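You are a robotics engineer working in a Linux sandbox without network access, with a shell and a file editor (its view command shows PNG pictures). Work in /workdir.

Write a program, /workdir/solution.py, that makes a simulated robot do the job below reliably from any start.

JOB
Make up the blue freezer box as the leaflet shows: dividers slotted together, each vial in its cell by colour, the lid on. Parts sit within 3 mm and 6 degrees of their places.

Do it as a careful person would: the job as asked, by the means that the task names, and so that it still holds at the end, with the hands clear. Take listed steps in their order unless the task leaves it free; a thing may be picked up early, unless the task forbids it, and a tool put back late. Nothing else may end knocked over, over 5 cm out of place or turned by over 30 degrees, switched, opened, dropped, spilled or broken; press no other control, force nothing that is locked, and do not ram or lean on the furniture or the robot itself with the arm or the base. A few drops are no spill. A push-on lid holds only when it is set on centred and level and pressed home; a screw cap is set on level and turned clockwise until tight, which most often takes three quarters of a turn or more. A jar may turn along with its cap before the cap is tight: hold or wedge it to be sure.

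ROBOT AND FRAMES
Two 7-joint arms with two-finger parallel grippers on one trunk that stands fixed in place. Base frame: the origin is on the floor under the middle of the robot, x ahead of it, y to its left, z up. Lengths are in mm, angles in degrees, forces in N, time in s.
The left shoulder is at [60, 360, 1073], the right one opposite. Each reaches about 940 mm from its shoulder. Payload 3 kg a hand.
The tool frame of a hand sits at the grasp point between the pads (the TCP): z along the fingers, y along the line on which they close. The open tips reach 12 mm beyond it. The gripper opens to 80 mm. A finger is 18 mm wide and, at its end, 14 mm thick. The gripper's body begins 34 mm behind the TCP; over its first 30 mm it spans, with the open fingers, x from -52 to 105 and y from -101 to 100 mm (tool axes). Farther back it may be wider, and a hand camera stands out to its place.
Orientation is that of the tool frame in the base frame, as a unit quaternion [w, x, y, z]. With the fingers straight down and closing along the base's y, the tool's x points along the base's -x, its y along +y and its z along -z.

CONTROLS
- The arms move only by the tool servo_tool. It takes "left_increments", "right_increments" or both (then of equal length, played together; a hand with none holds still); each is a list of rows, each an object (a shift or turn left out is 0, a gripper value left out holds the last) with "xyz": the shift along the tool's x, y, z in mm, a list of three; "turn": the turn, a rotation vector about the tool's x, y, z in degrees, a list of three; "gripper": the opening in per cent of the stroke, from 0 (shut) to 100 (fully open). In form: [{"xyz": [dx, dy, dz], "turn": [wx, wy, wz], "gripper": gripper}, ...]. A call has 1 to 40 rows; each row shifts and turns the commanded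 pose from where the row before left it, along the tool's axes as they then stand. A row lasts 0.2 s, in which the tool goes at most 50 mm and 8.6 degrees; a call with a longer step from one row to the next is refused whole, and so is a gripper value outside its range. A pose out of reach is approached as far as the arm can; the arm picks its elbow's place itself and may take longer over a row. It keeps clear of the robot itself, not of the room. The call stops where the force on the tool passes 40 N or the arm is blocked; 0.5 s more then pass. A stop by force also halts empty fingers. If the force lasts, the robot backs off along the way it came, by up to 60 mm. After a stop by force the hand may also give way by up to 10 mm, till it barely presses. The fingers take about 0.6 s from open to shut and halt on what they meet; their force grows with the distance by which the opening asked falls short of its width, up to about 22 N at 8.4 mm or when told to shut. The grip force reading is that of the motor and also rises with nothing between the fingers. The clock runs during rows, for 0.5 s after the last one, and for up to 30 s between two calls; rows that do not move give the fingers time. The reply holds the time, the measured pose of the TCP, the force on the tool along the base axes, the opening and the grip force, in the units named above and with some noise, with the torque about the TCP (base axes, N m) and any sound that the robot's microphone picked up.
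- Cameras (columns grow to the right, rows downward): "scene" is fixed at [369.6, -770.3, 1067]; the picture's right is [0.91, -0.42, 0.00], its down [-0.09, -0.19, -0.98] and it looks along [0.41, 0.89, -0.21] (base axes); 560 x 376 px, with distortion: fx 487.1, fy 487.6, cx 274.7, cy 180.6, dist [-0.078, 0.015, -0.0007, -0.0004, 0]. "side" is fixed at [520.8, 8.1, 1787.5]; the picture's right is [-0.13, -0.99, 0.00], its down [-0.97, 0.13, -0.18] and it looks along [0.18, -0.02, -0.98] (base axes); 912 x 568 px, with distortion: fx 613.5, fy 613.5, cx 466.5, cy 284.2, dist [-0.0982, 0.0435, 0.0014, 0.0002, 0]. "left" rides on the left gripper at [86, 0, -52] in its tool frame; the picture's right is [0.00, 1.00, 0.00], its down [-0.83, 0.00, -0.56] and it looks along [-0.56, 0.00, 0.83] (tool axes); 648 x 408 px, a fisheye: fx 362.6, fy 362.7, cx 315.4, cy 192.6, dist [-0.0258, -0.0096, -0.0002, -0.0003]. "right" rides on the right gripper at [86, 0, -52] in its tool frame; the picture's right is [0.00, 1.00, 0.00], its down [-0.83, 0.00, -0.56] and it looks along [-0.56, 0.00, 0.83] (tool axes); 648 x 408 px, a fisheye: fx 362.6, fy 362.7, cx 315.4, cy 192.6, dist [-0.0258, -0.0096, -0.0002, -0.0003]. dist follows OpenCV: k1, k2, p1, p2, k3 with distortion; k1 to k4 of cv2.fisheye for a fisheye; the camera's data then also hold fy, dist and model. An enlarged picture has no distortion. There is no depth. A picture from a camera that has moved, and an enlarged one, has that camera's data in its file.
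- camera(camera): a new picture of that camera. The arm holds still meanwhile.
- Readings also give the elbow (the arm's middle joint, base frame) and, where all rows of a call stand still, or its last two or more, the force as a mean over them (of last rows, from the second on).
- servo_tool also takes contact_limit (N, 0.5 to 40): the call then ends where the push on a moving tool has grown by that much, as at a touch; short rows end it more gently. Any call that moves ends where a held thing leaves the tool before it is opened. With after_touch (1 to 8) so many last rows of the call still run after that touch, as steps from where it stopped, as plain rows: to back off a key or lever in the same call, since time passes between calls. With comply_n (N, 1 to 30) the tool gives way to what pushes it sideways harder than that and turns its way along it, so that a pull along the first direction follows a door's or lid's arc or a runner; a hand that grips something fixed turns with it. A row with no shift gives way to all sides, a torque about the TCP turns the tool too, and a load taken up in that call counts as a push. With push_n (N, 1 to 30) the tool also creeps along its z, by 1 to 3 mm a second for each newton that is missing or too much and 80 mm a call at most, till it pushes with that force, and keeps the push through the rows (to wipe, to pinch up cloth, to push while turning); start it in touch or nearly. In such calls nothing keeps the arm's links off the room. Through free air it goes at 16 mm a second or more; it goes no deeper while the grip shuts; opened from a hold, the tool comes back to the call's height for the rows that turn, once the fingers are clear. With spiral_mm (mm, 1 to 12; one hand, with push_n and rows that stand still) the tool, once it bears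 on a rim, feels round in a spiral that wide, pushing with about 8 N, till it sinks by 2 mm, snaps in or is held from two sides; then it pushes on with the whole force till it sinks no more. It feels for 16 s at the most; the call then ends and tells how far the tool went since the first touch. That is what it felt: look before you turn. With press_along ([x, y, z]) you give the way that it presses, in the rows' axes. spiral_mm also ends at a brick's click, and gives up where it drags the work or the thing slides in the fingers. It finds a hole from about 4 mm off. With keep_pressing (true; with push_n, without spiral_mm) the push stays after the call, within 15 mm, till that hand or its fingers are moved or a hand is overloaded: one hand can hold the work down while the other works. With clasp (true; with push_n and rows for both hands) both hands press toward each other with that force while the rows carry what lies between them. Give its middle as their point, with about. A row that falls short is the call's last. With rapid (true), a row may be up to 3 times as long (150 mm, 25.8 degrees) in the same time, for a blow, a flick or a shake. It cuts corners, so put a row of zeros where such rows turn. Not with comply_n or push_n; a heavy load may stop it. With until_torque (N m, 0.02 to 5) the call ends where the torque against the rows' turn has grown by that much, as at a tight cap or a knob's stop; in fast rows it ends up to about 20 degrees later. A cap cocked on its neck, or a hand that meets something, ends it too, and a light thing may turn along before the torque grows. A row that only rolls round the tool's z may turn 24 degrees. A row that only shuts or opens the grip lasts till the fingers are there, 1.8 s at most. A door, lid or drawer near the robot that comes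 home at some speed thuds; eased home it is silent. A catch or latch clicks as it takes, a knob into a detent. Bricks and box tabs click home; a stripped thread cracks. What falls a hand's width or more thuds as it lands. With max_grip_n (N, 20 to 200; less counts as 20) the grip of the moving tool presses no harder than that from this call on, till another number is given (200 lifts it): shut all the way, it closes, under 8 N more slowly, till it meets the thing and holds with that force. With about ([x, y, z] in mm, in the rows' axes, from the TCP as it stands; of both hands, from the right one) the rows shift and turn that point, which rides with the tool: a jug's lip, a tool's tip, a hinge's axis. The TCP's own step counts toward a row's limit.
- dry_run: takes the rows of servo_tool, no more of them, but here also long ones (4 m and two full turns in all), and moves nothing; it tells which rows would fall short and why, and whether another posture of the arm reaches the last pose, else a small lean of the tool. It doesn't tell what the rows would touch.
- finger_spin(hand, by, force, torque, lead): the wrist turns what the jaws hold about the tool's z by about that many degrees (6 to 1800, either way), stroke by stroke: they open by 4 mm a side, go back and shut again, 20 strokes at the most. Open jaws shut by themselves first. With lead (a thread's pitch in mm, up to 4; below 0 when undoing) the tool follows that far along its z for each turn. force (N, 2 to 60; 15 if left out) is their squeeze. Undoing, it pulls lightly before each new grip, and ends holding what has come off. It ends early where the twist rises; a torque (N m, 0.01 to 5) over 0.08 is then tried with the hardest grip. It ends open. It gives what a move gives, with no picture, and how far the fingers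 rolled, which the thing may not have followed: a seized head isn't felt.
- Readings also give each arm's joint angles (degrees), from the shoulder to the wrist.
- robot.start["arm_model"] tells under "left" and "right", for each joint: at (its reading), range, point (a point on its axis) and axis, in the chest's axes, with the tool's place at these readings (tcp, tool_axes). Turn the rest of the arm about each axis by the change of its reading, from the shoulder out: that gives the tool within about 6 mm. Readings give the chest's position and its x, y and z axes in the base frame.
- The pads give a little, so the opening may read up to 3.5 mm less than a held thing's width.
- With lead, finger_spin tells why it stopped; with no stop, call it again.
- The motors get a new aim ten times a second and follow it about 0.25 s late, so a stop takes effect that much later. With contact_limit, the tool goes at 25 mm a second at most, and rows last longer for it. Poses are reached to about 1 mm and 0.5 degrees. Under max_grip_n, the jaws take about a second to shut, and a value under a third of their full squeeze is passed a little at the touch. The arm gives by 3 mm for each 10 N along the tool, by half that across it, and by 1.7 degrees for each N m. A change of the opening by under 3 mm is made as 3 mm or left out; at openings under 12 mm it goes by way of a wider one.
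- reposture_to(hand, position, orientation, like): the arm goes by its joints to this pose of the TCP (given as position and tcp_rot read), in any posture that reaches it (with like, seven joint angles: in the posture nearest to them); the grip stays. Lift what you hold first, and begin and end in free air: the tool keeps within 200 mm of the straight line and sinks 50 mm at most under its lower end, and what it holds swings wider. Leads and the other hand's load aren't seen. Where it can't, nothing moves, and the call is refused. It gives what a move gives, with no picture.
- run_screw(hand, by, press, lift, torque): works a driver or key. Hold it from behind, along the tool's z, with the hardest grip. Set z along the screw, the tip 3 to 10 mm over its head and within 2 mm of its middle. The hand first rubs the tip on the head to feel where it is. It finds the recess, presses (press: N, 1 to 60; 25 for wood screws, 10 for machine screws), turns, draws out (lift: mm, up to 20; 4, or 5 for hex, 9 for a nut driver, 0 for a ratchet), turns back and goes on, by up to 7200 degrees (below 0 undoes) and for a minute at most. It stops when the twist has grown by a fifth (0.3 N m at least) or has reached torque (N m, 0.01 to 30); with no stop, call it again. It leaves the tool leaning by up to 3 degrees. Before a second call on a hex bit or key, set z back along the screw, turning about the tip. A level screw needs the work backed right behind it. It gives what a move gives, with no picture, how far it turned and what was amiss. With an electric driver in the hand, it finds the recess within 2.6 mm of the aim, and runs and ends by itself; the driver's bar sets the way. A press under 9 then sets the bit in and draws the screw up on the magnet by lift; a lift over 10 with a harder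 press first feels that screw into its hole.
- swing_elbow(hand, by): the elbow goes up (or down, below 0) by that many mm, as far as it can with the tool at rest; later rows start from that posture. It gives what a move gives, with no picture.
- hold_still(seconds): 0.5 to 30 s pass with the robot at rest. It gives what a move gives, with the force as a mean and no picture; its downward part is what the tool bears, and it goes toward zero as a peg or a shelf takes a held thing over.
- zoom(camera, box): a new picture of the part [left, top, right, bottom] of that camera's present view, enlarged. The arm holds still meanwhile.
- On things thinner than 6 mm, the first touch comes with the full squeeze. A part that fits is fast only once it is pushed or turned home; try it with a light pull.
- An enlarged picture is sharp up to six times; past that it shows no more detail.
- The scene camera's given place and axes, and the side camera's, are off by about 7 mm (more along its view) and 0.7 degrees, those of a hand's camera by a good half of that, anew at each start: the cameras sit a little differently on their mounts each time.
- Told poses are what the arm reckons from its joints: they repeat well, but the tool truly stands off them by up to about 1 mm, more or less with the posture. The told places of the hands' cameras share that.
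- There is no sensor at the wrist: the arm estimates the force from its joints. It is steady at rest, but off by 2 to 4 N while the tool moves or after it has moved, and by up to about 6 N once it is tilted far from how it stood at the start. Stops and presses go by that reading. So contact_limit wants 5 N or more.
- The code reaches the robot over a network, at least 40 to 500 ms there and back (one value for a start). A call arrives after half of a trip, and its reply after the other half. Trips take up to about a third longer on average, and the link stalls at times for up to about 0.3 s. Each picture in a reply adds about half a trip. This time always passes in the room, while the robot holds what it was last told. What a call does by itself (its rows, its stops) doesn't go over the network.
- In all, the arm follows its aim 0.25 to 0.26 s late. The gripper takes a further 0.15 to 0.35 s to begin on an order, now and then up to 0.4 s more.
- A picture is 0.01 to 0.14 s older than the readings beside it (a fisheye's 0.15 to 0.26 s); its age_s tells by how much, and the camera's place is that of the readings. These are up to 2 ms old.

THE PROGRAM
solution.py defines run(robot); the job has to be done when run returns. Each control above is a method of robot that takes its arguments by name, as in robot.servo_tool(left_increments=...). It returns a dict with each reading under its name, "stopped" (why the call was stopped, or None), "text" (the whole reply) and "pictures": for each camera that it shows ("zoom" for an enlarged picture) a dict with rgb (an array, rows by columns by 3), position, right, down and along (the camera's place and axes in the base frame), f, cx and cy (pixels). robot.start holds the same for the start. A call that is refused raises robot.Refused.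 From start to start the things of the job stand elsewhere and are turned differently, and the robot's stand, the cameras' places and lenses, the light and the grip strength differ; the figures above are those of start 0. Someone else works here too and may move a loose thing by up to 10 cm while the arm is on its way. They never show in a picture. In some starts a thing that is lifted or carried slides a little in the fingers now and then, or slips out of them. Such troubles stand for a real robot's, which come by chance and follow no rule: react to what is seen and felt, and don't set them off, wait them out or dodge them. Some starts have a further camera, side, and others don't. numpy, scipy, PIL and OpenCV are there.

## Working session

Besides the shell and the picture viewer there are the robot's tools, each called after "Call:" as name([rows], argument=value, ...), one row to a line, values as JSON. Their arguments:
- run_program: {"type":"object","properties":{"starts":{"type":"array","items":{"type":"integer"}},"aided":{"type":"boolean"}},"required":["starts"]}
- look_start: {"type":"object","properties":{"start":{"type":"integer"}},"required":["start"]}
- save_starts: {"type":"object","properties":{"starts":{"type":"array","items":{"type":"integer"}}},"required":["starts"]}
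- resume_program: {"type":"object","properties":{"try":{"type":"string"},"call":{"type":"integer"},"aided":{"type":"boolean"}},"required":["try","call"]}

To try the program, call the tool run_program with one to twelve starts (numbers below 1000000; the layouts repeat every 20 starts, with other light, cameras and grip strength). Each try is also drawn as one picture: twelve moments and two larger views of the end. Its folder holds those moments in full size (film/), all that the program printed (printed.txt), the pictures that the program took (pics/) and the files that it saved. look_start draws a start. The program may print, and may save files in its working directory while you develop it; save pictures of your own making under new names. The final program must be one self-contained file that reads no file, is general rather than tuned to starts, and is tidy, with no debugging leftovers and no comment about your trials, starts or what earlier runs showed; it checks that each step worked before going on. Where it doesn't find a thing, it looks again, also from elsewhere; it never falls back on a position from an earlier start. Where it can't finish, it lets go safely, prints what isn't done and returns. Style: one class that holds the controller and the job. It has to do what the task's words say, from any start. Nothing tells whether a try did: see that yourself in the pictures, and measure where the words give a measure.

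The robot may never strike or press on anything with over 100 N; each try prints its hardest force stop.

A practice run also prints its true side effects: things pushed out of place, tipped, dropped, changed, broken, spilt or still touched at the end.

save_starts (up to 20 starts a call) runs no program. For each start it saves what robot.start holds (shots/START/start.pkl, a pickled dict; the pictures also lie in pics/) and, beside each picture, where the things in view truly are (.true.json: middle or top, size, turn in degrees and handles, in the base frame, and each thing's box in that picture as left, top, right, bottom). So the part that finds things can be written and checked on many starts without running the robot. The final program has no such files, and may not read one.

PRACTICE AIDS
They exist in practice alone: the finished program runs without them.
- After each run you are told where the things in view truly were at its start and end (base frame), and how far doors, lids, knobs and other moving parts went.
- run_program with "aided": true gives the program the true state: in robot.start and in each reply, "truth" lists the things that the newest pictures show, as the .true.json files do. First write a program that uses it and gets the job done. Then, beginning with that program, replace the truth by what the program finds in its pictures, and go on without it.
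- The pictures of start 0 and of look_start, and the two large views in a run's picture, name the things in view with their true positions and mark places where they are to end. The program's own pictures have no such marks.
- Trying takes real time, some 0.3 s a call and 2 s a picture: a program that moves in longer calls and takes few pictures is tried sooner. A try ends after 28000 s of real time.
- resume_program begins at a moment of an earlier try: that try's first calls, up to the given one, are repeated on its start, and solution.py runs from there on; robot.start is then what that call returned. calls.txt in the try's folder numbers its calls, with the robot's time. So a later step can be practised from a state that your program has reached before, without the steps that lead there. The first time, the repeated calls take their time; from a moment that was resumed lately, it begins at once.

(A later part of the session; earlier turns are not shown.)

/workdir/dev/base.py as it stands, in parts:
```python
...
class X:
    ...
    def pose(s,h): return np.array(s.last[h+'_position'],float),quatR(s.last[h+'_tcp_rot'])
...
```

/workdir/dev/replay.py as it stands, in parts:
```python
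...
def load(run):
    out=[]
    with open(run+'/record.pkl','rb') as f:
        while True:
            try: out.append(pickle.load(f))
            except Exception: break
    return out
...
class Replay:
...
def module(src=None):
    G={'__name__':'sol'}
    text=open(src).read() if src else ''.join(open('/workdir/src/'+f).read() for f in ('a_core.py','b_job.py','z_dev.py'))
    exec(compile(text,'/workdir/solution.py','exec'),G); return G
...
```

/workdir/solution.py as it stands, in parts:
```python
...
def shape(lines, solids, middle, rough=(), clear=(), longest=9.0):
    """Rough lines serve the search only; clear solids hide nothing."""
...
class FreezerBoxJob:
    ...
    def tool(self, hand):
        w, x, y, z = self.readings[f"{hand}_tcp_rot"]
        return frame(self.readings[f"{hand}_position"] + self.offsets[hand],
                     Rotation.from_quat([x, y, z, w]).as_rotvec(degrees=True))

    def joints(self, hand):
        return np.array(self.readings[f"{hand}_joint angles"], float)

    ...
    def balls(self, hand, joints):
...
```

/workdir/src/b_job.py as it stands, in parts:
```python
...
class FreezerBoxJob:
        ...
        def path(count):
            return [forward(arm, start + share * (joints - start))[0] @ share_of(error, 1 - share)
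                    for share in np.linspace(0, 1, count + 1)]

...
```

```bash
cd /workdir; OLD=1 QUIET=1 python3 dev/replay.py 014_start10 325 352 'pick'; sed -n 366,392p runs/014_start10/log.txt | cut -c1-170; echo; sed -n 505,565p runs/014_start4/log.txt | cut -c1-170
```

```text
   [352] t=444.2 servo left [779.8, -18.5, 930.9] w 28.3 F [-0.2, -0.6, 0.4]  
   [353] t=445.2 servo left [779.8, -18.7, 930.8] w 28.3 F [-0.4, -0.6, 0.3]  
   [354] t=446.8 repos left [754.2, -84.9, 930.6] w 28.3 F [0.9, 0.8, 1.6]  
   [355] t=448.2 servo left [753.7, -85.1, 860.8] w 28.3 F [-1.0, 1.1, 1.2]  
   [357] fit pick purple vial n=1 q=0.71 at [756.04 -85.21 749.16] yaw -35.1 lean 0.8 d [0.9  0.18 0.04] [ 0.7  -0.06  0.  ]
   [358] t=450.6 servo left [754.6, -85.9, 829.3] w 28.3 F [-0.9, -0.1, 2.3]  
   [359] t=453.1 servo left [755.4, -85.8, 809.9] w 28.3 F [-1.0, -0.3, 3.5] {'contact_limit': 10} 
   [360] t=454.5 servo left [755.3, -85.8, 809.9] w 16.2 F [-1.0, -0.4, 3.5]  
   [361] t=456.5 servo left [755.0, -85.3, 839.8] w 16.2 F [0.2, -0.4, -0.9]  
   [362] t=457.9 servo left [755.0, -85.1, 910.5] w 16.2 F [0.1, -0.9, 1.1]  
   [363] t=460.9 servo left [838.4, 127.1, 910.4] w 16.2 F [0.9, 0.7, 1.6]  
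   [364] t=461.8 servo left [839.2, 127.7, 906.0] w 16.2 F [-0.9, 0.4, 3.2]  
   [364] REFUSED reposture_to: it found no way there; nothing moved
   [365] t=467.9 servo right [690.6, -28.4, 973.6] w 79.9 F [-1.0, -0.7, 1.8]  
   [366] t=468.7 servo right [691.3, -27.6, 973.8] w 79.9 F [-0.3, -0.4, 2.0]  
   [367] t=469.5 servo right [691.3, -27.6, 973.8] w 79.9 F [-0.3, -0.3, 2.0]  
Trying again: the right hand fell short.
   [368] t=470.4 servo left [838.9, 127.9, 910.5] w 16.2 F [0.1, 1.5, 0.1]  
   [369] t=471.2 servo left [839.0, 127.9, 905.3] w 16.2 F [-0.6, 1.6, 3.1]  
   [369] REFUSED reposture_to: it found no way there; nothing moved
   [370] t=472.1 servo right [691.3, -27.6, 973.8] w 79.9 F [-0.3, -0.4, 1.9]  
   [371] t=472.9 servo right [691.3, -27.6, 973.8] w 79.9 F [-0.3, -0.4, 1.9]  
   [372] t=473.7 servo right [691.3, -27.6, 973.8] w 79.9 F [-0.2, -0.3, 2.0]  
Trying again: the right hand fell short.
   [373] t=474.6 servo left [839.0, 127.9, 910.2] w 16.2 F [0.3, 1.7, 1.7]  
   [374] t=475.4 servo left [839.0, 127.9, 905.7] w 16.2 F [-0.3, 2.1, 2.3]  
   [374] REFUSED reposture_to: it found no way there; nothing moved

   [473] t=632.6 servo left [583.4, -151.6, 827.9] w 27.8 F [0.9, 0.9, 0.5]  
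   [474] t=635.0 servo left [583.5, -150.6, 808.2] w 27.8 F [0.4, 1.0, 0.1] {'contact_limit': 10} 
   [475] t=636.3 servo left [583.5, -150.6, 808.3] w 16.4 F [0.4, 0.9, 0.1]  
   [476] t=638.1 servo left [583.3, -150.8, 837.8] w 16.4 F [1.1, 0.4, -3.0]  
   [477] t=639.7 servo left [583.4, -150.6, 910.7] w 16.4 F [0.7, -0.3, -1.7]  
   [478] t=643.0 servo left [690.1, 78.7, 909.8] w 16.4 F [0.4, -1.0, -2.1]  
   [479] t=643.8 servo left [690.4, 78.4, 904.7] w 16.4 F [0.1, 0.0, -0.5]  
   [480] t=645.5 servo right [430.2, -412.5, 1070.9] w 79.6 F [-0.1, 0.8, -2.0]  
   [481] t=647.6 repos right [544.4, -47.4, 958.7] w 79.6 F [-1.3, -1.3, -0.5]  
   [484] fit look_at_box  box n=2 q=0.69 at [668.66 100.8  762.82] yaw -89.8 lean 0.0 d [0.15 0.04 0.01] [-0.    0.    0.42]
   [484] fit look_at_box  box n=1 q=0.73 at [668.1  101.27 763.2 ] yaw -90.0 lean 0.0 d [-0.46 -0.56  0.38] [-0.    0.01 -0.12]
   [484] fit look_at_box  box n=1 q=0.94 at [669.06 100.93 762.54] yaw -89.8 lean 0.0 d [-0.15  0.4  -0.28] [-0.   -0.04  0.07]
   [484] fit measure_load purple vial n=2 q=0.75 at [689.21  77.25 847.89] yaw -0.5 lean 1.4 d [-2.54 -1.34  3.02] [-0.51 -1.48  0.  ]
   [485] t=650.4 servo left [693.3, 79.7, 901.0] w 16.4 F [-0.5, 0.8, -0.4]  
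   [488] fit look_at_box  box n=2 q=0.76 at [668.66 100.81 762.81] yaw -89.8 lean 0.0 d [-0.    0.   -0.01] [-0.    0.    0.01]
   [488] fit look_at_box  box n=1 q=0.79 at [668.28 101.15 763.08] yaw -90.0 lean 0.0 d [-0.34 -0.37  0.27] [-0.01  0.01 -0.14]
   [488] fit look_at_box  box n=1 q=0.94 at [669.03 100.96 762.5 ] yaw -89.8 lean 0.0 d [-0.17  0.38 -0.3 ] [-0.   -0.04  0.06]
   [488] fit measure_load purple vial n=2 q=0.72 at [690.81  79.01 844.74] yaw 0.3 lean 0.0 d [-0.15 -0.11 -0.07] [-0.07  0.02  0.  ]
   [489] t=653.6 servo left [695.9, 79.0, 881.3] w 16.4 F [-0.6, 1.9, 20.2]  
   [490] t=654.7 servo left [696.2, 77.1, 879.1] w 16.4 F [1.0, 1.3, 37.7]  
Trying again: the left hand fell short.
   [491] t=655.8 servo left [691.2, 80.0, 885.3] w 16.5 F [0.8, 0.3, -1.8]  
   [492] t=656.9 servo left [697.4, 76.1, 910.4] w 16.5 F [0.2, 0.7, -2.2]  
   [493] t=657.7 servo left [694.6, 77.9, 910.6] w 16.5 F [1.0, 0.2, -1.9]  
   [494] t=658.6 servo left [694.5, 78.5, 902.2] w 16.5 F [0.6, 0.5, -0.6]  
   [497] fit look_at_box  box n=2 q=0.67 at [668.85 100.86 762.69] yaw -89.7 lean 0.0 d [-0.05  0.19 -0.12] [-0.    0.    0.13]
   [497] fit look_at_box  box n=1 q=0.70 at [667.92 101.22 763.04] yaw -89.8 lean 0.0 d [-0.36 -0.92  0.35] [-0.01  0.01 -0.13]
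   [497] fit look_at_box  box n=1 q=0.95 at [669.18 101.05 762.38] yaw -89.7 lean 0.0 d [-0.2   0.34 -0.3 ] [-0.01 -0.02  0.01]
   [497] fit measure_load purple vial n=2 q=0.69 at [690.2   80.84 847.58] yaw -0.2 lean 3.4 d [0.63 0.79 1.84] [1.98 2.53 0.  ]
   [498] t=661.5 servo left [694.1, 77.8, 900.3] w 16.5 F [-0.2, 0.8, -0.7]  
   [501] fit look_at_box  box n=2 q=0.70 at [668.85 100.95 762.71] yaw -89.6 lean 0.0 d [-0.09  0.01  0.02] [-0.    0.    0.07]
   [501] fit look_at_box  box n=1 q=0.74 at [667.93 101.09 763.04] yaw -89.8 lean 0.0 d [-0.13 -0.92  0.34] [-0.    0.01 -0.16]
   [501] fit look_at_box  box n=1 q=0.94 at [669.12 101.09 762.49] yaw -89.7 lean 0.0 d [-0.15  0.27 -0.22] [-0.01 -0.02 -0.03]
   [501] fit measure_load purple vial n=2 q=0.79 at [692.48  77.9  845.2 ] yaw 0.4 lean 1.3 d [-0.57 -0.89 -0.12] [ 1.   -0.86 -0.  ]
   [502] t=664.8 servo left [697.0, 78.2, 879.4] w 16.6 F [-1.3, 0.2, 20.2]  
   [503] t=665.8 servo left [696.6, 77.3, 878.9] w 16.8 F [0.3, 1.1, 38.8]  
Trying again: the left hand fell short.
   [504] t=667.0 servo left [691.7, 79.3, 884.7] w 16.6 F [0.7, 0.9, -3.0]  
   [505] t=668.0 servo left [697.0, 77.4, 910.7] w 16.6 F [1.0, 0.8, -2.4]  
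   [506] t=668.9 servo left [694.2, 79.4, 910.5] w 16.6 F [2.0, -0.1, -1.4]  
   [507] t=669.7 servo left [694.5, 79.4, 899.8] w 16.6 F [-0.1, 0.7, -0.8]  
   [510] fit look_at_box  box n=2 q=0.73 at [668.73 100.64 762.88] yaw -89.8 lean 0.0 d [ 0.31 -0.12  0.17] [-0.01 -0.   -0.19]
   [510] fit look_at_box  box n=1 q=0.78 at [668.28 100.9  763.12] yaw -90.0 lean 0.0 d [-0.25 -0.45  0.24] [-0.01  0.01 -0.15]
   [510] fit look_at_box  box n=1 q=0.95 at [669.13 100.81 762.59] yaw -89.8 lean 0.0 d [-0.19  0.4  -0.29] [-0.   -0.03  0.05]
   [510] fit measure_load purple vial n=2 q=0.77 at [691.92  79.09 845.43] yaw 0.3 lean 0.2 d [-0.18  0.11  0.16] [ 0.16 -0.22 -0.  ]
   [511] t=673.0 servo left [696.8, 78.4, 879.4] w 16.6 F [-0.8, 2.7, 21.1]  
   [512] t=674.3 servo left [698.5, 77.6, 879.8] w 16.6 F [1.1, 1.6, 4.2]  stopped in row 2 (left hand): the force on the tool passed its limit at 42 N (the readings are 
Trying again: the left hand was stopped on its way.
   [513] t=675.6 servo left [698.1, 77.3, 908.2] w 16.6 F [0.7, -0.1, -2.0]  
   [514] t=676.5 servo left [693.4, 78.4, 908.4] w 16.6 F [0.9, 0.5, -1.2]  
   [515] t=677.3 servo left [692.8, 78.4, 897.7] w 16.6 F [0.8, 0.0, -0.2]  
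   [518] fit look_at_box  box n=2 q=0.75 at [668.59 100.36 762.99] yaw -89.9 lean 0.0 d [ 0.28 -0.14  0.12] [-0.   -0.   -0.11]
   [518] fit look_at_box  box n=1 q=0.80 at [668.28 100.9  763.28] yaw -90.1 lean 0.0 d [-0.53 -0.31  0.29] [-0.01  0.01 -0.13]
   [518] fit look_at_box  box n=1 q=0.93 at [669.02 100.59 762.67] yaw -89.8 lean 0.0 d [-0.24  0.44 -0.33] [-0.   -0.03  0.08]
   [518] fit measure_load purple vial n=2 q=0.80 at [689.14  78.03 843.01] yaw 0.3 lean 1.1 d [-0.08 -0.24  0.16] [ 0.09  0.81 -0.  ]
   [519] t=680.6 servo left [695.6, 77.4, 879.3] w 16.6 F [-2.5, 2.2, 23.6]  
   [520] t=681.9 servo left [698.6, 77.0, 880.2] w 16.6 F [1.2, 0.3, 3.4]  stopped in row 2 (left hand): the force on the tool passed its limit at 43 N (the readings are 
Trying again: the left hand was stopped on its way.
   [521] t=683.1 servo left [697.6, 77.4, 907.2] w 16.6 F [1.4, 0.3, -2.5]  
   [522] t=684.1 servo left [692.9, 78.8, 907.9] w 16.6 F [1.8, 0.8, -2.0]  
   [523] t=684.9 servo left [693.0, 79.6, 896.9] w 16.6 F [0.6, 2.0, 0.2]  
```

View /tmp/m.png

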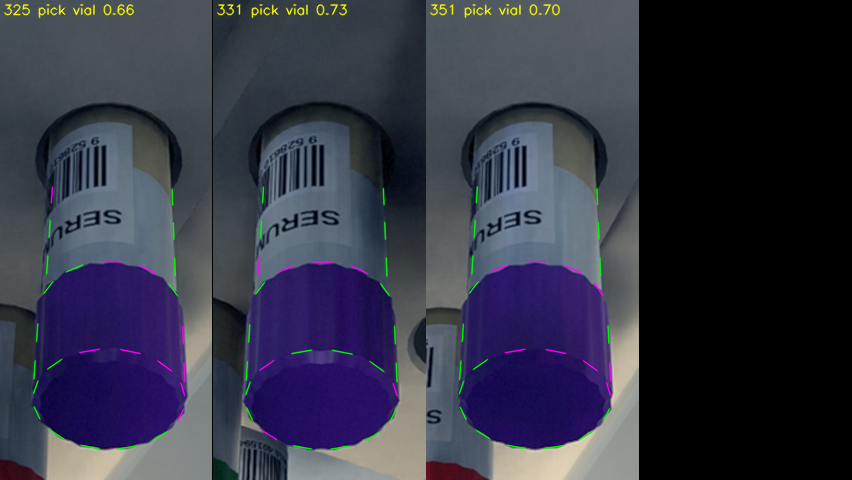

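```bash
cd /workdir; ls runs/014_start4/film; python3 - <<'EOF'
import sys; sys.path.insert(0,'dev')
from replay import *
rec=[r for r in load('runs/014_start4') if r[0]!='refused']
for i in (481,485,489,490,512):
    n,a,r=rec[i]
    print(i,n,r['time'],r['left_position'],r['left_tcp_rot'],r['left_joint angles'],r['left_elbow'],r['left_torque'],r['right_position'],r['right_joint angles'],r['right_wrist_force'])
print(rec[512][2]['text'][:600])
EOF
```

```text
00_0s.png
01_41s.png
02_67s.png
03_103s.png
04_147s.png
05_212s.png
06_265s.png
07_367s.png
08_509s.png
09_665s.png
10_737s.png
11_835s.png
481 reposture_to 647.6 [690.3, 78.7, 904.1] [-0.002, 0.004, 1.0, 0.0] [28.8, 35.4, -5.7, 92.7, 4.2, 52.2, 21.0] [283.1, 247.0, 1283.1] [-0.09, -0.01, 0.17] [544.4, -47.4, 958.7] [32.0, 7.5, 4.0, 136.6, 39.0, 10.0, -51.2] [-1.3, -1.3, -0.5]
485 servo_tool 650.4 [693.3, 79.7, 901.0] [-0.013, -0.003, 1.0, 0.005] [28.6, 36.8, -5.8, 90.6, 4.4, 54.4, 21.6] [288.1, 244.9, 1277.0] [-0.33, -0.2, 0.19] [544.4, -46.4, 958.6] [31.9, 7.6, 4.1, 136.5, 39.0, 10.0, -51.1] [-1.0, -1.0, -0.8]
489 servo_tool 653.6 [695.9, 79.0, 881.3] [-0.008, -0.003, 1.0, 0.003] [28.4, 38.7, -5.6, 90.7, 4.5, 51.8, 21.5] [293.9, 242.0, 1267.9] [-0.05, -0.06, 0.07] [544.1, -46.6, 958.9] [31.9, 7.6, 4.1, 136.5, 39.0, 10.0, -51.1] [-0.8, -0.8, -0.9]
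490 servo_tool 654.7 [696.2, 77.1, 879.1] [-0.004, -0.003, 1.0, 0.001] [28.5, 38.9, -5.5, 90.8, 4.6, 51.1, 21.6] [293.9, 242.0, 1267.0] [-0.18, 0.11, 0.15] [543.7, -46.7, 959.1] [31.9, 7.6, 4.1, 136.5, 39.0, 10.0, -51.1] [-0.9, -0.7, -1.2]
512 servo_tool 674.3 [698.5, 77.6, 879.8] [0.006, -0.003, 1.0, -0.025] [27.8, 38.0, -5.1, 92.8, 7.4, 47.8, 19.2] [292.9, 246.1, 1271.0] [0.0, 0.06, 0.26] [544.4, -46.5, 958.8] [31.9, 7.6, 4.1, 136.5, 39.0, 10.0, -51.1] [-1.5, -0.2, -1.4]
time: 674.3
left_position: [698.5, 77.6, 879.8]
left_tcp_rot: [0.006, -0.003, 1.0, -0.025]
left_wrist_force: [1.1, 1.6, 4.2]
left_torque: [0.0, 0.06, 0.26]
left_grip_width: 16.6
left_gripper_force: 22.2
left_joint angles: [27.8, 38.0, -5.1, 92.8, 7.4, 47.8, 19.2]
left_elbow: [292.9, 246.1, 1271.0]
right_position: [544.4, -46.5, 958.8]
right_tcp_rot: [0.226, -0.409, 0.878, 0.106]
right_wrist_force: [-1.5, -0.2, -1.4]
right_torque: [0.21, -0.35, -0.12]
right_grip_width: 79.6
right_gripper_force: 0.1
right_joint angles: [31.9, 7.6, 4.1, 136.5, 39.0, 10.0, -51.1]
right_elbow: [161.0, -290.0, 1375.
```

View /workdir/runs/014_start4/film.png

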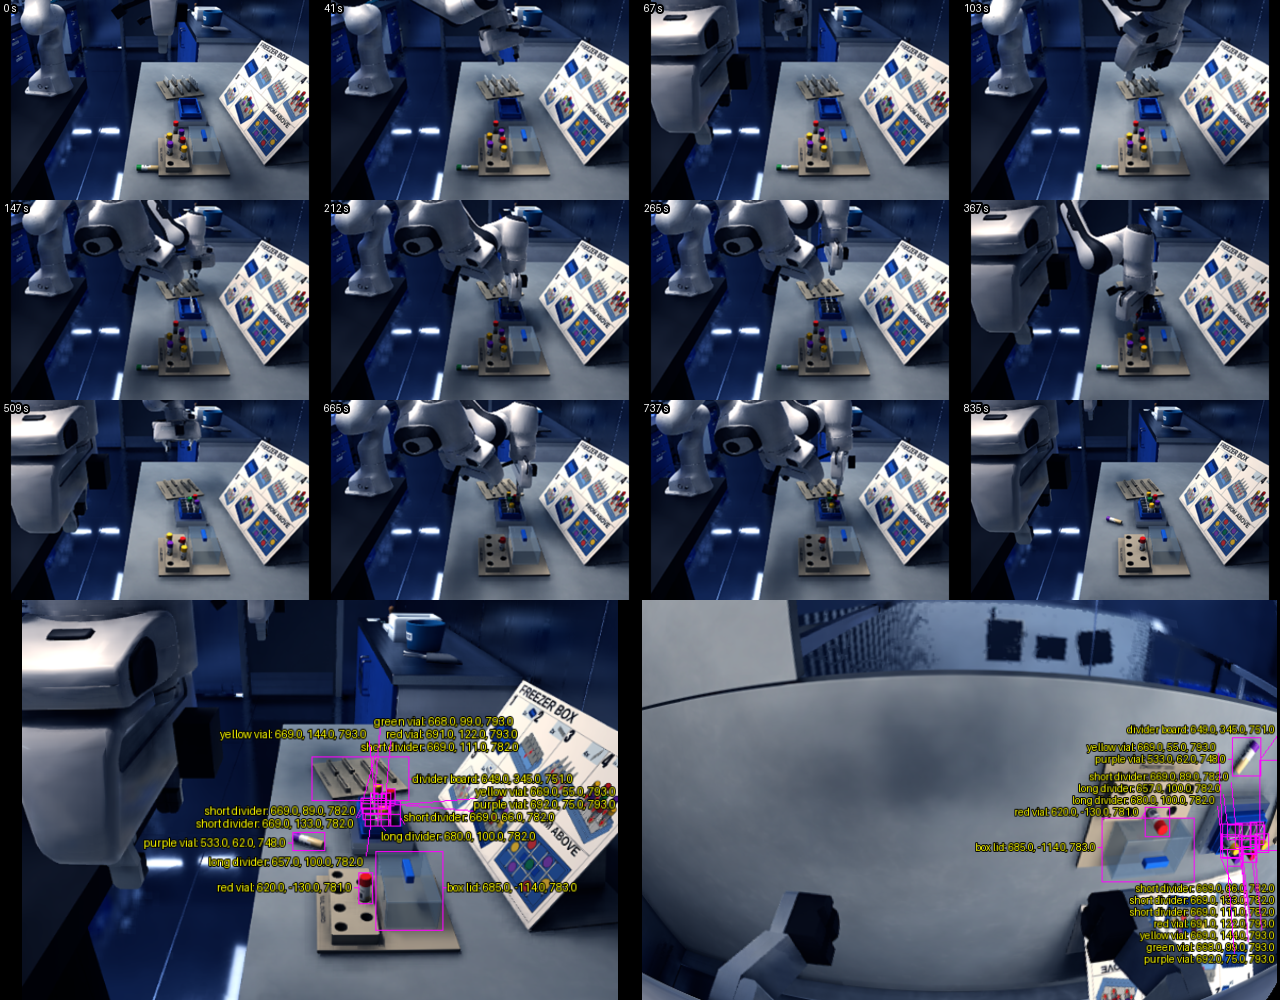

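```bash
cd /workdir/dev; cat > t14.py <<'EOF'
import sys,io,contextlib,pickle
from replay import *
run=sys.argv[1]
G=module(run+'/solution.py'); out=[]
def hook(views,item,things,q,caller):
    if item.kind in('vial','lid') and q>0.55:
        others=[o for o in things if o is not item]
        p=G['moved'](item.pose,item.shape.middle)[None]
        for v in views:
            px=G['project'](v,p)
            if G['inside'](v,px,4)[0] and not G['hidden'](v,p,others)[0]:
                c,r=np.rint(px[0]).astype(int)
                k=max(2,int(3*v.focal[0]/np.linalg.norm(p[0]-v.pose[:3,3])))
                patch=v.rgb[max(0,r-k):r+k+1,max(0,c-k):c+k+1].reshape(-1,3)
                out.append((item.colour,caller,np.median(patch,0)))
    if item.kind=='box' and len(views)==1 and q>0.6 and caller in('calibrate',):
        v=views[0]; p=G['moved'](item.pose,[(0,0,0),(20,10,0),(-20,-10,0)])
        for c,r in np.rint(G['project'](v,p)).astype(int): out.append(('box',caller,np.median(v.rgb[r-3:r+4,c-3:c+4].reshape(-1,3),0)))
G['_LOG'].hook=hook
try:
    with contextlib.redirect_stdout(io.StringIO()): G['run'](Replay(run))
except Done: pass
pickle.dump(out,open('/tmp/col_'+os.path.basename(run)+'.pkl','wb'))
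EOF
ls -d ../runs/014_* ../runs/012_start{0,11,13,15,2,5,9,17} | xargs -P 2 -n 1 timeout 250 python3 t14.py; cat > t15.py <<'EOF'
import glob,pickle,numpy as np,cv2
for f in sorted(glob.glob('/tmp/col_*.pkl')):
    out=pickle.load(open(f,'rb')); line=f[9:-4].ljust(12)
    for col in ('red','yellow','green','purple','blue','box'):
        a=np.array([o[2] for o in out if o[0]==col],np.float32)
        if not len(a): line+=' '*27; continue
        h=cv2.cvtColor(a[None]/255,cv2.COLOR_RGB2HSV)[0]
        if col=='red': h[:,0]=(h[:,0]+180)%360-180
        line+=f" {col[:3]} h{h[:,0].min():4.0f}..{h[:,0].max():3.0f} s{h[:,1].min():.2f} v{h[:,2].min():.2f}"
    print(line)
EOF
python3 t15.py
```

```text
012_start0   red h -25.. -2 s0.80 v0.09 yel h  45.. 66 s0.49 v0.11 gre h 140..180 s0.79 v0.05 pur h 245..274 s0.74 v0.20                            box h 216..234 s0.75 v0.15
012_start11  red h  -6.. -2 s0.12 v0.61 yel h  44.. 51 s0.66 v0.71 gre h 140..141 s0.74 v0.51 pur h 267..278 s0.72 v0.64                            box h 216..228 s0.78 v0.25
012_start13  red h -15.. -2 s0.81 v0.13 yel h  44.. 53 s0.72 v0.62 gre h 140..141 s0.73 v0.58 pur h 251..274 s0.73 v0.27                            box h 216..227 s0.80 v0.28
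012_start15  red h -14.. -2 s0.80 v0.18 yel h  45.. 60 s0.52 v0.21 gre h 141..157 s0.82 v0.14 pur h 249..272 s0.72 v0.24                            box h 214..226 s0.76 v0.40
012_start17                                                                                                                                         box h 218..223 s0.78 v0.57
012_start2                                                                                                                                          box h 216..223 s0.73 v0.51
012_start5   red h  -2.. 30 s0.02 v0.69 yel h  43.. 60 s0.47 v0.95 gre h 137..142 s0.78 v0.44 pur h 273..283 s0.69 v0.62                            box h 215..233 s0.77 v0.17
012_start9   red h -26.. -2 s0.74 v0.07 yel h  44.. 54 s0.59 v0.33 gre h 141..143 s0.75 v0.49 pur h 246..278 s0.71 v0.18                            box h 216..234 s0.78 v0.19
014_start10  red h -13.. -2 s0.81 v0.10 yel h  43.. 60 s0.69 v0.12 gre h 140..153 s0.73 v0.22 pur h 248..277 s0.66 v0.15 blu h 215..224 s0.88 v0.35 box h 216..226 s0.84 v0.31
014_start18  red h  -5.. -1 s0.73 v0.57 yel h  41.. 59 s0.40 v0.87 gre h 137..140 s0.58 v0.55 pur h 264..289 s0.63 v0.44 blu h 207..220 s0.77 v0.56 box h 213..226 s0.84 v0.37
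014_start3   red h -19.. -0 s0.55 v0.10 yel h  41.. 61 s0.42 v0.10 gre h 133..167 s0.64 v0.07 pur h 215..288 s0.13 v0.21 blu h 205..228 s0.74 v0.22 box h 214..226 s0.86 v0.35
014_start4   red h -12.. -1 s0.83 v0.17 yel h  43.. 53 s0.71 v0.15 gre h 141..166 s0.70 v0.05 pur h 216..272 s0.30 v0.13 blu h 216..222 s0.86 v0.55 box h 218..228 s0.82 v0.26
```

```bash
cd /workdir; python3 - <<'EOF'
import sys; sys.path.insert(0,'dev')
from replay import *
rec=load('runs/014_start10')
k=[i for i,r in enumerate(rec) if r[0]=='refused']
print(k)
i=k[0]; print(rec[i])
n,a,r=rec[i+1]; print(r['text'][-900:])
G=module('runs/014_start10/solution.py')
job=G['FreezerBoxJob'](Replay('runs/014_start10')); job.readings=r
print(G['gap_between'](job.balls('left',job.joints('left')),job.balls('right',job.joints('right'))), job.arms['right'].limits)
A,B=job.balls('left',job.joints('left')),job.balls('right',job.joints('right'))
d=np.linalg.norm(A[0][:,None]-B[0],axis=-1)-A[1][:,None]-B[1]; print(np.unravel_index(d.argmin(),d.shape))
print(G['inverse'](job.arms['left'],job.tool('left')))
EOF
grep -c REFUSED runs/014*/log.txt; sed -n 660,730p runs/014_start3/log.txt | cut -c1-230
```

```text
[365, 371, 377, 383, 389, 395, 401, 407, 413, 419, 425]
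('refused', {'hand': 'right', 'orientation': [0.2253895812947737, -0.4093409319074939, 0.8778344613234527, 0.1051008878261016], 'position': [692.6826166421388, 2.179716495892393, 958.7455481488528], 'like': [27.898713000533725, 28.66795855705862, 2.15842844472303, 104.52762891485108, 24.37732661724975, 21.353793599570814, -41.212030516221716]}, {'text': 'it found no way there; nothing moved', 'pictures': {}})
tion: [839.1, 127.9, 905.4]
left_tcp_rot: [0.257, 0.002, 0.966, 0.0]
left_wrist_force: [-1.1, 0.1, 0.3]
left_torque: [-0.03, -0.05, -0.2]
left_grip_width: 16.2
left_gripper_force: 29.0
left_joint angles: [29.9, 48.8, -16.1, 82.1, 3.7, 22.2, 18.8]
left_elbow: [322.9, 235.2, 1222.0]
right_position: [690.6, -28.4, 973.6]
right_tcp_rot: [0.211, -0.389, 0.891, 0.099]
right_wrist_force: [-1.0, -0.7, 1.8]
right_torque: [-0.11, -0.09, -0.04]
right_grip_width: 79.9
right_gripper_force: 0.0
right_joint angles: [15.4, 25.5, 12.8, 107.7, 12.5, 22.8, -32.0]
right_elbow: [256.8, -287.0, 1323.2]
right hand out of reach, approached as far as the arm can: row 27 (row 27: the arm would meet the other arm; short by 15.0 mm and 1.0 degrees)
right joints allow a turn about the tool's z of: [0.0, -110.0]
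chest position: [-0.1, 0.1, 1072.9]
chest axes: [[1.0, 0.0001, 0.0], [-0.0001, 1.0, 0.0], [0.0, 0.0, 1.0]]
64.93724283320401 [[-164.  164.]
 [ -99.   99.]
 [-164.  164.]
 [   6.  174.]
 [-164.  164.]
 [ -33.  179.]
 [-209.  119.]]
(np.int64(10), np.int64(20))
[ 18.45  47.58  -2.18  81.43 -17.52  23.36  31.55]
runs/014_start10/log.txt:11
runs/014_start18/log.txt:1
runs/014_start3/log.txt:0
runs/014_start4/log.txt:0
   [637] fit look_at_box  box n=1 q=0.93 at [819.41 -50.62 761.1 ] yaw -89.8 lean 0.0 d [ 0.24  0.15 -0.19] [-0.01 -0.01  0.01]
   [637] fit look_at_box  box n=1 q=0.79 at [818.08 -49.96 761.  ] yaw -89.8 lean 0.0 d [-0.42 -1.19 -0.29] [ 0.   -0.    0.03]
   [637] fit measure_load red vial n=2 q=0.75 at [797.21 -73.27 844.36] yaw 0.1 lean 1.6 d [1.64 0.44 1.05] [-0.71  1.22 -0.  ]
   [638] t=852.3 servo right [794.9, -72.8, 871.6] w 16.0 F [-0.3, 0.4, 0.3]  
   [641] fit look_at_box  box n=2 q=0.60 at [817.76 -50.21 761.5 ] yaw -89.9 lean 0.0 d [-0.17 -1.5   0.21] [ 0.    0.01 -0.04]
   [641] fit look_at_box  box n=1 q=0.90 at [819.08 -50.26 761.5 ] yaw -89.8 lean 0.0 d [ 0.05  1.32 -0.  ] [-0.01 -0.    0.03]
   [641] fit look_at_box  box n=1 q=0.89 at [817.86 -49.91 761.36] yaw -89.8 lean 0.0 d [-0.3   0.09 -0.14] [-0.   -0.01  0.04]
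   [641] fit measure_load red vial n=2 q=0.75 at [796.13 -72.23 810.41] yaw 0.0 lean 0.5 d [-1.26  0.22 -0.08] [-0.09 -0.34  0.  ]
   [642] t=855.2 servo right [794.2, -73.0, 868.0] w 16.0 F [0.9, -0.8, -0.7] {'contact_limit': 10} 
   [643] t=856.2 servo right [794.4, -73.1, 866.1] w 16.0 F [0.4, -0.7, 0.4] {'contact_limit': 10} 
   [644] t=857.2 servo right [794.3, -73.1, 863.7] w 16.0 F [-0.2, 0.6, 1.1] {'contact_limit': 10} 
   [645] t=860.8 servo right [794.1, -72.8, 825.7] w 16.0 F [0.9, 0.2, 0.4] {'contact_limit': 10} 
   [646] t=862.5 servo right [793.8, -72.9, 822.9] w 16.0 F [0.8, 0.6, 2.7] {'contact_limit': 10} 
   [647] t=863.9 servo right [794.0, -72.9, 820.8] w 28.0 F [0.7, -1.1, 0.8]  
   [648] t=866.7 servo right [793.8, -72.8, 903.6] w 28.0 F [-0.3, 0.3, -0.3]  
   [651] fit look_at_box  box n=2 q=0.57 at [817.66 -50.11 761.56] yaw -89.8 lean 0.0 d [-0.1  -0.1   0.06] [0.   0.   0.04]
   [651] fit look_at_box  box n=1 q=0.92 at [819.03 -50.14 761.54] yaw -89.8 lean 0.0 d [ 0.04  1.38 -0.01] [-0.01  0.    0.01]
   [651] fit look_at_box  box n=1 q=0.82 at [817.88 -49.86 761.19] yaw -89.8 lean 0.0 d [-0.25  0.21 -0.37] [ 0.   -0.01  0.03]
   [651] fit check_seat red vial n=2 q=0.74 at [795.64 -72.98 760.97] yaw 0.2 lean 1.1 d [-0.43  0.33 -0.6 ] [-0.67 -0.89  0.  ]
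   [652] t=869.3 servo right [794.1, -72.8, 930.3] w 28.0 F [-0.7, -0.2, -1.2]  
   [653] t=871.1 servo right [794.0, -72.7, 930.5] w 79.5 F [-0.5, -0.1, -0.7]  
   [654] t=874.0 repos right [800.7, -194.5, 971.2] w 79.5 F [-1.5, 0.9, -1.1]  
   [657] t=877.0 repos right [738.0, -150.1, 971.3] w 79.5 F [-0.3, 0.4, -0.6]  
   [660] t=880.3 repos right [768.4, -97.8, 996.6] w 79.5 F [0.2, -0.8, -1.3]  
   [663] t=884.6 repos left [430.3, 413.9, 1068.2] w 79.5 F [-1.0, -0.7, 0.8]  
   [664] t=886.9 repos right [730.4, -2.6, 970.9] w 79.5 F [-0.8, 0.1, -0.9]  
   [666] fit take_stock  vial board n=4 q=0.77 at [ 797.73 -280.83  738.81] yaw -90.0 lean 0.0 d [-0.06  0.27 -0.06] [-0.01 -0.02 -0.03]
   [666] fit take_stock blue lid n=4 q=0.66 at [ 851.2  -281.51  748.72] yaw -90.2 lean 1.1 d [-0.28  0.2  -0.16] [-0.05 -0.22 -0.18]
   [666] fit find_vials purple vial n=4 q=0.81 at [842.49 -72.44 760.93] yaw -0.0 lean 0.7 d [ 0.11  0.06 -0.93] [-0.05 -0.7  -0.  ]
   [667] t=890.3 servo right [730.4, -2.8, 970.9] w 53.5 F [-0.8, -0.1, -0.9]  
   [668] t=892.4 repos right [850.2, -280.7, 930.7] w 53.5 F [-0.7, 2.0, -0.6]  
   [669] t=893.8 servo right [849.9, -280.3, 861.5] w 53.5 F [-1.5, -0.5, 0.3]  
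   [671] fit pick blue lid n=1 q=0.64 at [ 848.8  -279.98  748.82] yaw -90.2 lean 0.7 d [-1.37 -1.02  0.15] [-1.34  0.15 -0.07]
   [672] t=896.2 servo right [849.7, -279.2, 836.5] w 53.5 F [-0.6, 0.4, 0.0]  
   [673] t=898.4 servo right [849.1, -279.1, 817.0] w 53.5 F [-0.7, -0.6, 1.0] {'contact_limit': 10} 
   [674] t=900.3 servo right [849.1, -279.0, 817.0] w 43.4 F [-0.7, -0.7, 1.1]  
   [675] t=901.9 servo right [849.2, -279.1, 846.7] w 43.4 F [0.0, 0.4, -2.0]  
   [676] t=903.5 servo right [848.9, -279.0, 921.1] w 33.3 F [0.5, 0.2, -0.5]  stopped in row 4 (right hand): the held thing left the tool; the commanded pose is now the measured one
Trying again: the right hand was stopped on its way.
   [677] t=906.5 servo right [816.9, -50.1, 920.9] w 0.0 F [-0.7, 0.0, -0.3]  
Trying again: the lid slipped from the fingers.
   [678] t=908.1 servo right [817.1, -50.4, 920.4] w 80.1 F [-0.1, 0.6, -0.6]  
   [679] t=911.6 repos right [822.4, -178.2, 970.4] w 80.1 F [-1.0, 0.5, -1.5]  
   [682] t=915.5 repos right [747.4, -78.7, 996.5] w 80.1 F [-0.5, -0.6, -1.6]  
   [685] t=918.6 repos right [691.3, -21.4, 970.5] w 80.1 F [0.7, -0.5, 0.1]  
   [688] t=921.6 repos right [730.0, 44.9, 970.6] w 80.1 F [0.4, 0.2, -0.6]  
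   [690] fit take_stock  divider board n=4 q=0.69 at [781.97 195.69 739.71] yaw -73.8 lean 0.1 d [-0.93  0.37 -0.13] [ 0.    0.01 -0.05]
   [690] fit take_stock  vial board n=4 q=0.79 at [ 797.66 -280.75  738.8 ] yaw -89.9 lean 0.0 d [-0.09 -0.07 -0.01] [ 0.   -0.02  0.03]
   [690] fit find_lid blue lid n=4 q=0.75 at [ 834.82 -282.85  749.6 ] yaw 82.6 lean 0.5 d [-0.99 -0.13 -1.16] [-0.4   0.35 -1.63]
   [691] t=925.4 servo right [731.1, 45.2, 970.8] w 54.0 F [-0.8, 0.1, -2.1]  
   [692] t=927.8 repos right [834.0, -282.7, 930.7] w 54.0 F [0.0, 1.5, -0.4]  
   [693] t=929.2 servo right [833.9, -282.1, 862.5] w 54.0 F [-0.8, 0.0, -0.4]  
   [695] fit pick blue lid n=1 q=0.58 at [ 833.27 -281.41  749.36] yaw -97.4 lean 0.6 d [-1.11 -0.7  -0.23] [-1.    0.12  0.08]
   [696] t=931.5 servo right [833.8, -280.7, 837.9] w 54.0 F [-0.2, 0.7, 0.7]  
   [697] t=933.7 servo right [833.7, -280.7, 817.8] w 54.0 F [-0.2, 0.3, 0.6] {'contact_limit': 10} 
   [698] t=935.6 servo right [833.7, -280.8, 818.0] w 43.4 F [0.0, 0.3, 0.5]  
   [699] t=937.4 servo right [833.7, -280.9, 847.1] w 43.4 F [-0.5, 1.4, -2.1]  
   [700] t=938.8 servo right [833.4, -281.1, 920.3] w 43.4 F [0.1, 0.1, -2.2]  
   [701] t=941.8 servo right [817.5, -50.1, 919.6] w 43.4 F [-0.6, -0.5, -2.0]  
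   [702] t=942.6 servo right [817.7, -49.8, 911.5] w 43.4 F [-0.4, -0.3, -0.9]  
   [703] t=945.1 repos left [694.2, 97.3, 955.9] w 79.5 F [0.0, 1.4, -1.3]  
   [706] fit look_at_box  box n=2 q=0.58 at [818.93 -50.4  761.52] yaw -89.8 lean 0.0 d [ 0.3   1.26 -0.03] [-0.    0.    0.04]
   [706] fit look_at_box  box n=1 q=0.93 at [819.14 -50.67 761.27] yaw -89.8 lean 0.0 d [ 0.27  0.22 -0.25] [-0.01 -0.   -0.  ]
   [706] fit look_at_box  box n=1 q=0.72 at [818.09 -50.19 760.98] yaw -89.8 lean 0.0 d [-0.22 -0.84 -0.54] [ 0.    0.   -0.01]
   [706] fit measure_load blue lid n=2 q=0.57 at [818.16 -47.89 844.07] yaw -89.3 lean 0.7 d [-1.59 -0.22  0.46] [0.15 0.7  0.47]
   [707] t=948.4 servo right [819.3, -52.0, 868.2] w 43.4 F [-0.4, 0.0, -1.0]  
   [710] fit look_at_box  box n=2 q=0.65 at [818.79 -50.24 761.63] yaw -89.8 lean 0.0 d [-0.16 -0.13  0.1 ] [-0.    0.    0.02]
   [710] fit look_at_box  box n=1 q=0.88 at [819.03 -50.49 761.38] yaw -89.8 lean 0.0 d [ 0.25  0.23 -0.24] [-0.    0.   -0.02]
   [710] fit look_at_box  box n=1 q=0.67 at [817.7  -50.1  761.47] yaw -89.7 lean 0.0 d [-0.15 -1.09 -0.15] [ 0.   -0.01  0.06]
   [710] fit measure_load blue lid n=2 q=0.60 at [819.45 -50.16 800.96] yaw -89.8 lean 0.4 d [-0.26  0.09  0.1 ] [-0.26  0.12 -0.02]
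   [711] t=951.3 servo right [818.7, -51.7, 864.9] w 43.4 F [-0.7, 0.6, 0.1] {'contact_limit': 10} 
```

```bash
cd /workdir; python3 - <<'EOF'
import sys; sys.path.insert(0,'dev')
from replay import *
rec=load('runs/014_start10')
n,a,r=rec[366]
G=module('runs/014_start10/solution.py')
job=G['FreezerBoxJob'](Replay('runs/014_start10')); job.readings=r
for h in ('left','right'):
    T,P,A=G['forward'](job.arms[h],job.joints(h)); print(h,'wrist',P[4],P[5],P[6],'axis6',A[5],'tool',T[:3,3])
EOF
sed -n 160,232p runs/014_start18/log.txt | grep -v 'box n=1' | cut -c1-170; grep -B3 -A3 REFUSED runs/014_start18/log.txt | cut -c1-200
```

```text
left wrist [ 663.78  157.58 1043.25] [ 663.78  157.58 1043.25] [789.06 128.63 991.85] axis6 [0.28 0.95 0.16] tool [838.8  128.41 905.1 ]
right wrist [ 549.11 -116.12 1124.94] [ 549.11 -116.12 1124.94] [ 660.67  -62.31 1062.98] axis6 [-0.3   0.92  0.25] tool [690.54 -27.99 973.93]
   [153] t=212.7 servo left [819.3, 38.6, 837.7] w 2.0 F [-1.4, -0.4, 1.1] {'contact_limit': 10} 
   [154] t=213.9 servo left [819.4, 38.8, 832.8] w 2.0 F [0.0, -0.2, 1.7] {'contact_limit': 10} 
   [155] t=214.9 servo left [818.0, 39.1, 830.3] w 2.0 F [-0.3, 0.3, 0.5] {'contact_limit': 10} 
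   [156] t=215.9 servo left [818.9, 39.2, 827.8] w 2.0 F [-0.7, -1.1, 1.0] {'contact_limit': 10} 
   [157] t=218.1 servo left [818.9, 39.0, 810.3] w 2.0 F [-1.2, 0.0, 2.3] {'contact_limit': 10} 
   [158] t=219.1 servo left [818.9, 39.0, 810.0] w 2.0 F [-3.3, 1.1, 7.9] {'contact_limit': 10} 
   [159] t=220.9 servo left [819.1, 39.2, 842.0] w 2.0 F [-1.0, -1.0, 0.9]  
   [160] t=221.7 servo left [819.1, 38.9, 842.0] w 2.0 F [-1.0, -1.2, 1.0]  
   [163] fit look_at_box  box n=2 q=0.83 at [819.91  50.   759.82] yaw -89.8 lean 0.0 d [ 0.14  0.48 -0.03] [ 0.   -0.    0.28]
   [163] fit measure_load  short divider n=2 q=0.82 at [819.78  38.6  804.92] yaw -0.2 lean 0.1 d [ 0.07 -0.12 -0.07] [ 0.1   0.09 -0.03]
   [164] t=224.3 servo left [819.1, 38.8, 842.0] w 2.0 F [-1.0, -0.8, 0.8]  
   [167] fit look_at_box  box n=2 q=0.81 at [819.89  49.98 759.8 ] yaw -89.8 lean 0.0 d [ 0.02 -0.03 -0.02] [ 0.   -0.    0.03]
   [167] fit measure_load  short divider n=2 q=0.84 at [819.7   38.47 804.9 ] yaw 0.2 lean 0.1 d [-0.12 -0.15 -0.12] [-0.1  -0.08 -0.07]
   [168] t=226.9 servo left [819.1, 38.9, 842.0] w 2.0 F [-0.9, -0.7, 0.9]  
   [169] t=227.7 servo left [819.6, 40.0, 846.4] w 2.0 F [-1.9, -0.1, -0.2]  
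   [172] fit look_at_box  box n=2 q=0.81 at [819.91  50.01 759.78] yaw -89.8 lean 0.0 d [-0.02  0.02 -0.02] [ 0.   -0.   -0.02]
   [172] fit measure_load  short divider n=2 q=0.78 at [820.24  39.76 809.24] yaw 0.2 lean 0.1 d [0.14 0.18 0.14] [0.   0.   0.01]
   [173] t=230.6 servo left [819.9, 39.1, 843.1] w 2.0 F [-0.1, 0.0, 0.5] {'contact_limit': 10} 
   [174] t=231.6 servo left [819.0, 38.8, 841.1] w 2.0 F [-1.4, -0.3, -0.1] {'contact_limit': 10} 
   [175] t=232.6 servo left [818.6, 39.7, 838.7] w 2.0 F [-1.1, -0.7, -0.1] {'contact_limit': 10} 
   [176] t=233.8 servo left [819.5, 39.1, 833.1] w 2.0 F [-1.0, -0.2, 1.0] {'contact_limit': 10} 
   [177] t=234.8 servo left [819.4, 39.1, 831.0] w 2.0 F [-1.4, 0.0, 1.4] {'contact_limit': 10} 
   [178] t=235.8 servo left [818.4, 38.9, 828.8] w 2.0 F [-1.2, 0.0, 1.7] {'contact_limit': 10} 
   [179] t=237.9 servo left [819.1, 39.1, 810.3] w 2.0 F [-1.7, 0.4, 1.3] {'contact_limit': 10} 
   [180] t=238.9 servo left [819.1, 39.0, 809.9] w 2.0 F [-3.7, 1.4, 7.1] {'contact_limit': 10} 
   [181] t=240.7 servo left [819.3, 38.9, 841.9] w 2.0 F [-0.9, -0.7, 0.0]  
   [182] t=241.5 servo left [819.2, 38.9, 841.9] w 2.0 F [-0.8, -0.8, -0.2]  
   [185] fit look_at_box  box n=2 q=0.81 at [819.99  50.35 759.77] yaw -89.8 lean 0.0 d [-0.34  0.08 -0.01] [ 0. -0.  0.]
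   [185] fit measure_load  short divider n=2 q=0.82 at [820.05  38.62 804.66] yaw 0.2 lean 0.1 d [ 0.02 -0.13 -0.18] [-0.01  0.02 -0.04]
   [186] t=244.2 servo left [818.9, 40.0, 843.0] w 2.0 F [-1.6, -1.0, 0.4]  
   [189] fit look_at_box  box n=2 q=0.80 at [819.96  50.36 759.8 ] yaw -89.8 lean 0.0 d [-0.01 -0.03  0.03] [-0.    0.   -0.01]
   [189] fit measure_load  short divider n=2 q=0.78 at [819.59  39.6  805.73] yaw 0.2 lean 0.2 d [-0.    0.08  0.07] [0.   0.09 0.01]
   [190] t=246.7 servo left [818.9, 39.9, 842.9] w 2.0 F [-1.6, -1.2, 0.5]  
   [193] fit look_at_box  box n=2 q=0.80 at [819.94  50.37 759.81] yaw -89.8 lean 0.0 d [-0.01 -0.02  0.01] [-0.    0.    0.02]
   [193] fit measure_load  short divider n=2 q=0.79 at [819.57  39.54 805.79] yaw 0.2 lean 0.1 d [-0.04 -0.05  0.06] [-0.01 -0.03  0.  ]
   [194] t=249.5 servo left [818.9, 39.9, 839.5] w 2.0 F [-0.8, -0.8, 0.9] {'contact_limit': 13} 
   [195] t=250.5 servo left [819.3, 39.5, 836.8] w 2.0 F [0.1, -0.2, 1.3] {'contact_limit': 13} 
   [196] t=251.5 servo left [819.5, 39.6, 834.7] w 2.0 F [-0.6, 0.2, 0.6] {'contact_limit': 13} 
   [197] t=252.7 servo left [819.5, 39.9, 830.1] w 2.0 F [-0.7, 0.3, 1.2] {'contact_limit': 13} 
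   [198] t=253.7 servo left [819.5, 39.0, 827.0] w 2.0 F [-0.8, -0.5, 1.2] {'contact_limit': 13} 
   [199] t=254.7 servo left [819.2, 39.7, 824.6] w 2.0 F [-0.8, -1.0, 0.2] {'contact_limit': 13} 
   [200] t=256.9 servo left [819.4, 39.2, 810.2] w 2.0 F [-3.4, 1.1, 5.5] {'contact_limit': 13} 
   [201] t=257.9 servo left [819.2, 39.2, 810.0] w 2.0 F [-4.4, 0.6, 10.9] {'contact_limit': 13} 
   [202] t=259.7 servo left [818.5, 40.0, 839.9] w 2.0 F [-1.0, -0.1, 0.4]  
   [203] t=260.7 servo left [819.5, 39.0, 845.3] w 2.0 F [-1.5, -0.2, -0.9]  
   [204] t=261.5 servo left [819.5, 39.1, 845.2] w 2.0 F [-1.6, -0.2, -0.8]  
   [207] fit look_at_box  box n=2 q=0.81 at [819.84  50.81 759.76] yaw -89.7 lean 0.0 d [-0.45 -0.1  -0.05] [-0.   -0.    0.08]
   [207] fit measure_load  short divider n=2 q=0.75 at [820.41  38.81 808.18] yaw 0.1 lean 0.1 d [0.11 0.07 0.09] [ 0.16 -0.05 -0.03]
   [208] t=264.2 servo left [819.5, 40.0, 842.2] w 2.0 F [-1.1, 0.7, 0.9] {'contact_limit': 16} 
   [209] t=265.2 servo left [819.5, 40.2, 839.4] w 2.0 F [-1.1, 0.6, 0.3] {'contact_limit': 16} 
   [210] t=266.2 servo left [818.6, 39.8, 837.1] w 2.0 F [-1.4, -0.4, 1.2] {'contact_limit': 16} 
   [211] t=267.4 servo left [819.2, 39.0, 832.2] w 2.0 F [-0.9, 0.0, 1.2] {'contact_limit': 16} 
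   [212] t=268.4 servo left [819.0, 39.9, 829.8] w 2.0 F [-0.9, -1.0, 1.1] {'contact_limit': 16} 
   [213] t=269.4 servo left [819.3, 40.0, 827.1] w 2.0 F [0.1, -0.8, 0.5] {'contact_limit': 16} 
   [214] t=271.6 servo left [819.0, 39.9, 810.2] w 2.0 F [-1.7, -0.5, 3.3] {'contact_limit': 16} 
   [215] t=272.6 servo left [819.0, 39.9, 809.9] w 2.0 F [-3.7, 1.2, 9.6] {'contact_limit': 16} 
   [216] t=274.4 servo left [819.6, 40.0, 841.3] w 2.0 F [-2.0, 0.4, -0.1]  
   [217] t=275.2 servo left [818.8, 39.8, 845.8] w 2.0 F [-1.4, -0.8, 1.3]  
Trying again: the short divider sticks above its seat.
   [19] fit calibrate  box n=1 q=0.88 at [818.5   51.81 757.54] yaw -89.9 lean 0.2 d [-0.54 -0.82  0.27] [-0.09  0.14  0.11]
   [20] t=23.4 repos left [710.6, 35.2, 917.0] w 80.0 F [-0.7, -1.0, 0.1]  
   [22] fit calibrate  box n=1 q=0.84 at [818.3   50.98 756.85] yaw -90.0 lean 0.2 d [-0.03 -0.29  0.15] [-0.11  0.15  0.07]
   [22] REFUSED reposture_to: it found no way there; nothing moved
   [23] t=27.0 servo left [722.7, -12.4, 916.6] w 80.0 F [-0.3, -0.1, 0.5]  
   [25] fit calibrate  box n=1 q=0.88 at [818.25  51.15 756.91] yaw -89.9 lean 0.2 d [-0.2  -0.28 -0.18] [-0.11  0.18  0.16]
   [26] t=31.2 repos left [429.7, 414.6, 1051.9] w 80.0 F [1.2, -0.9, -0.2]  
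```

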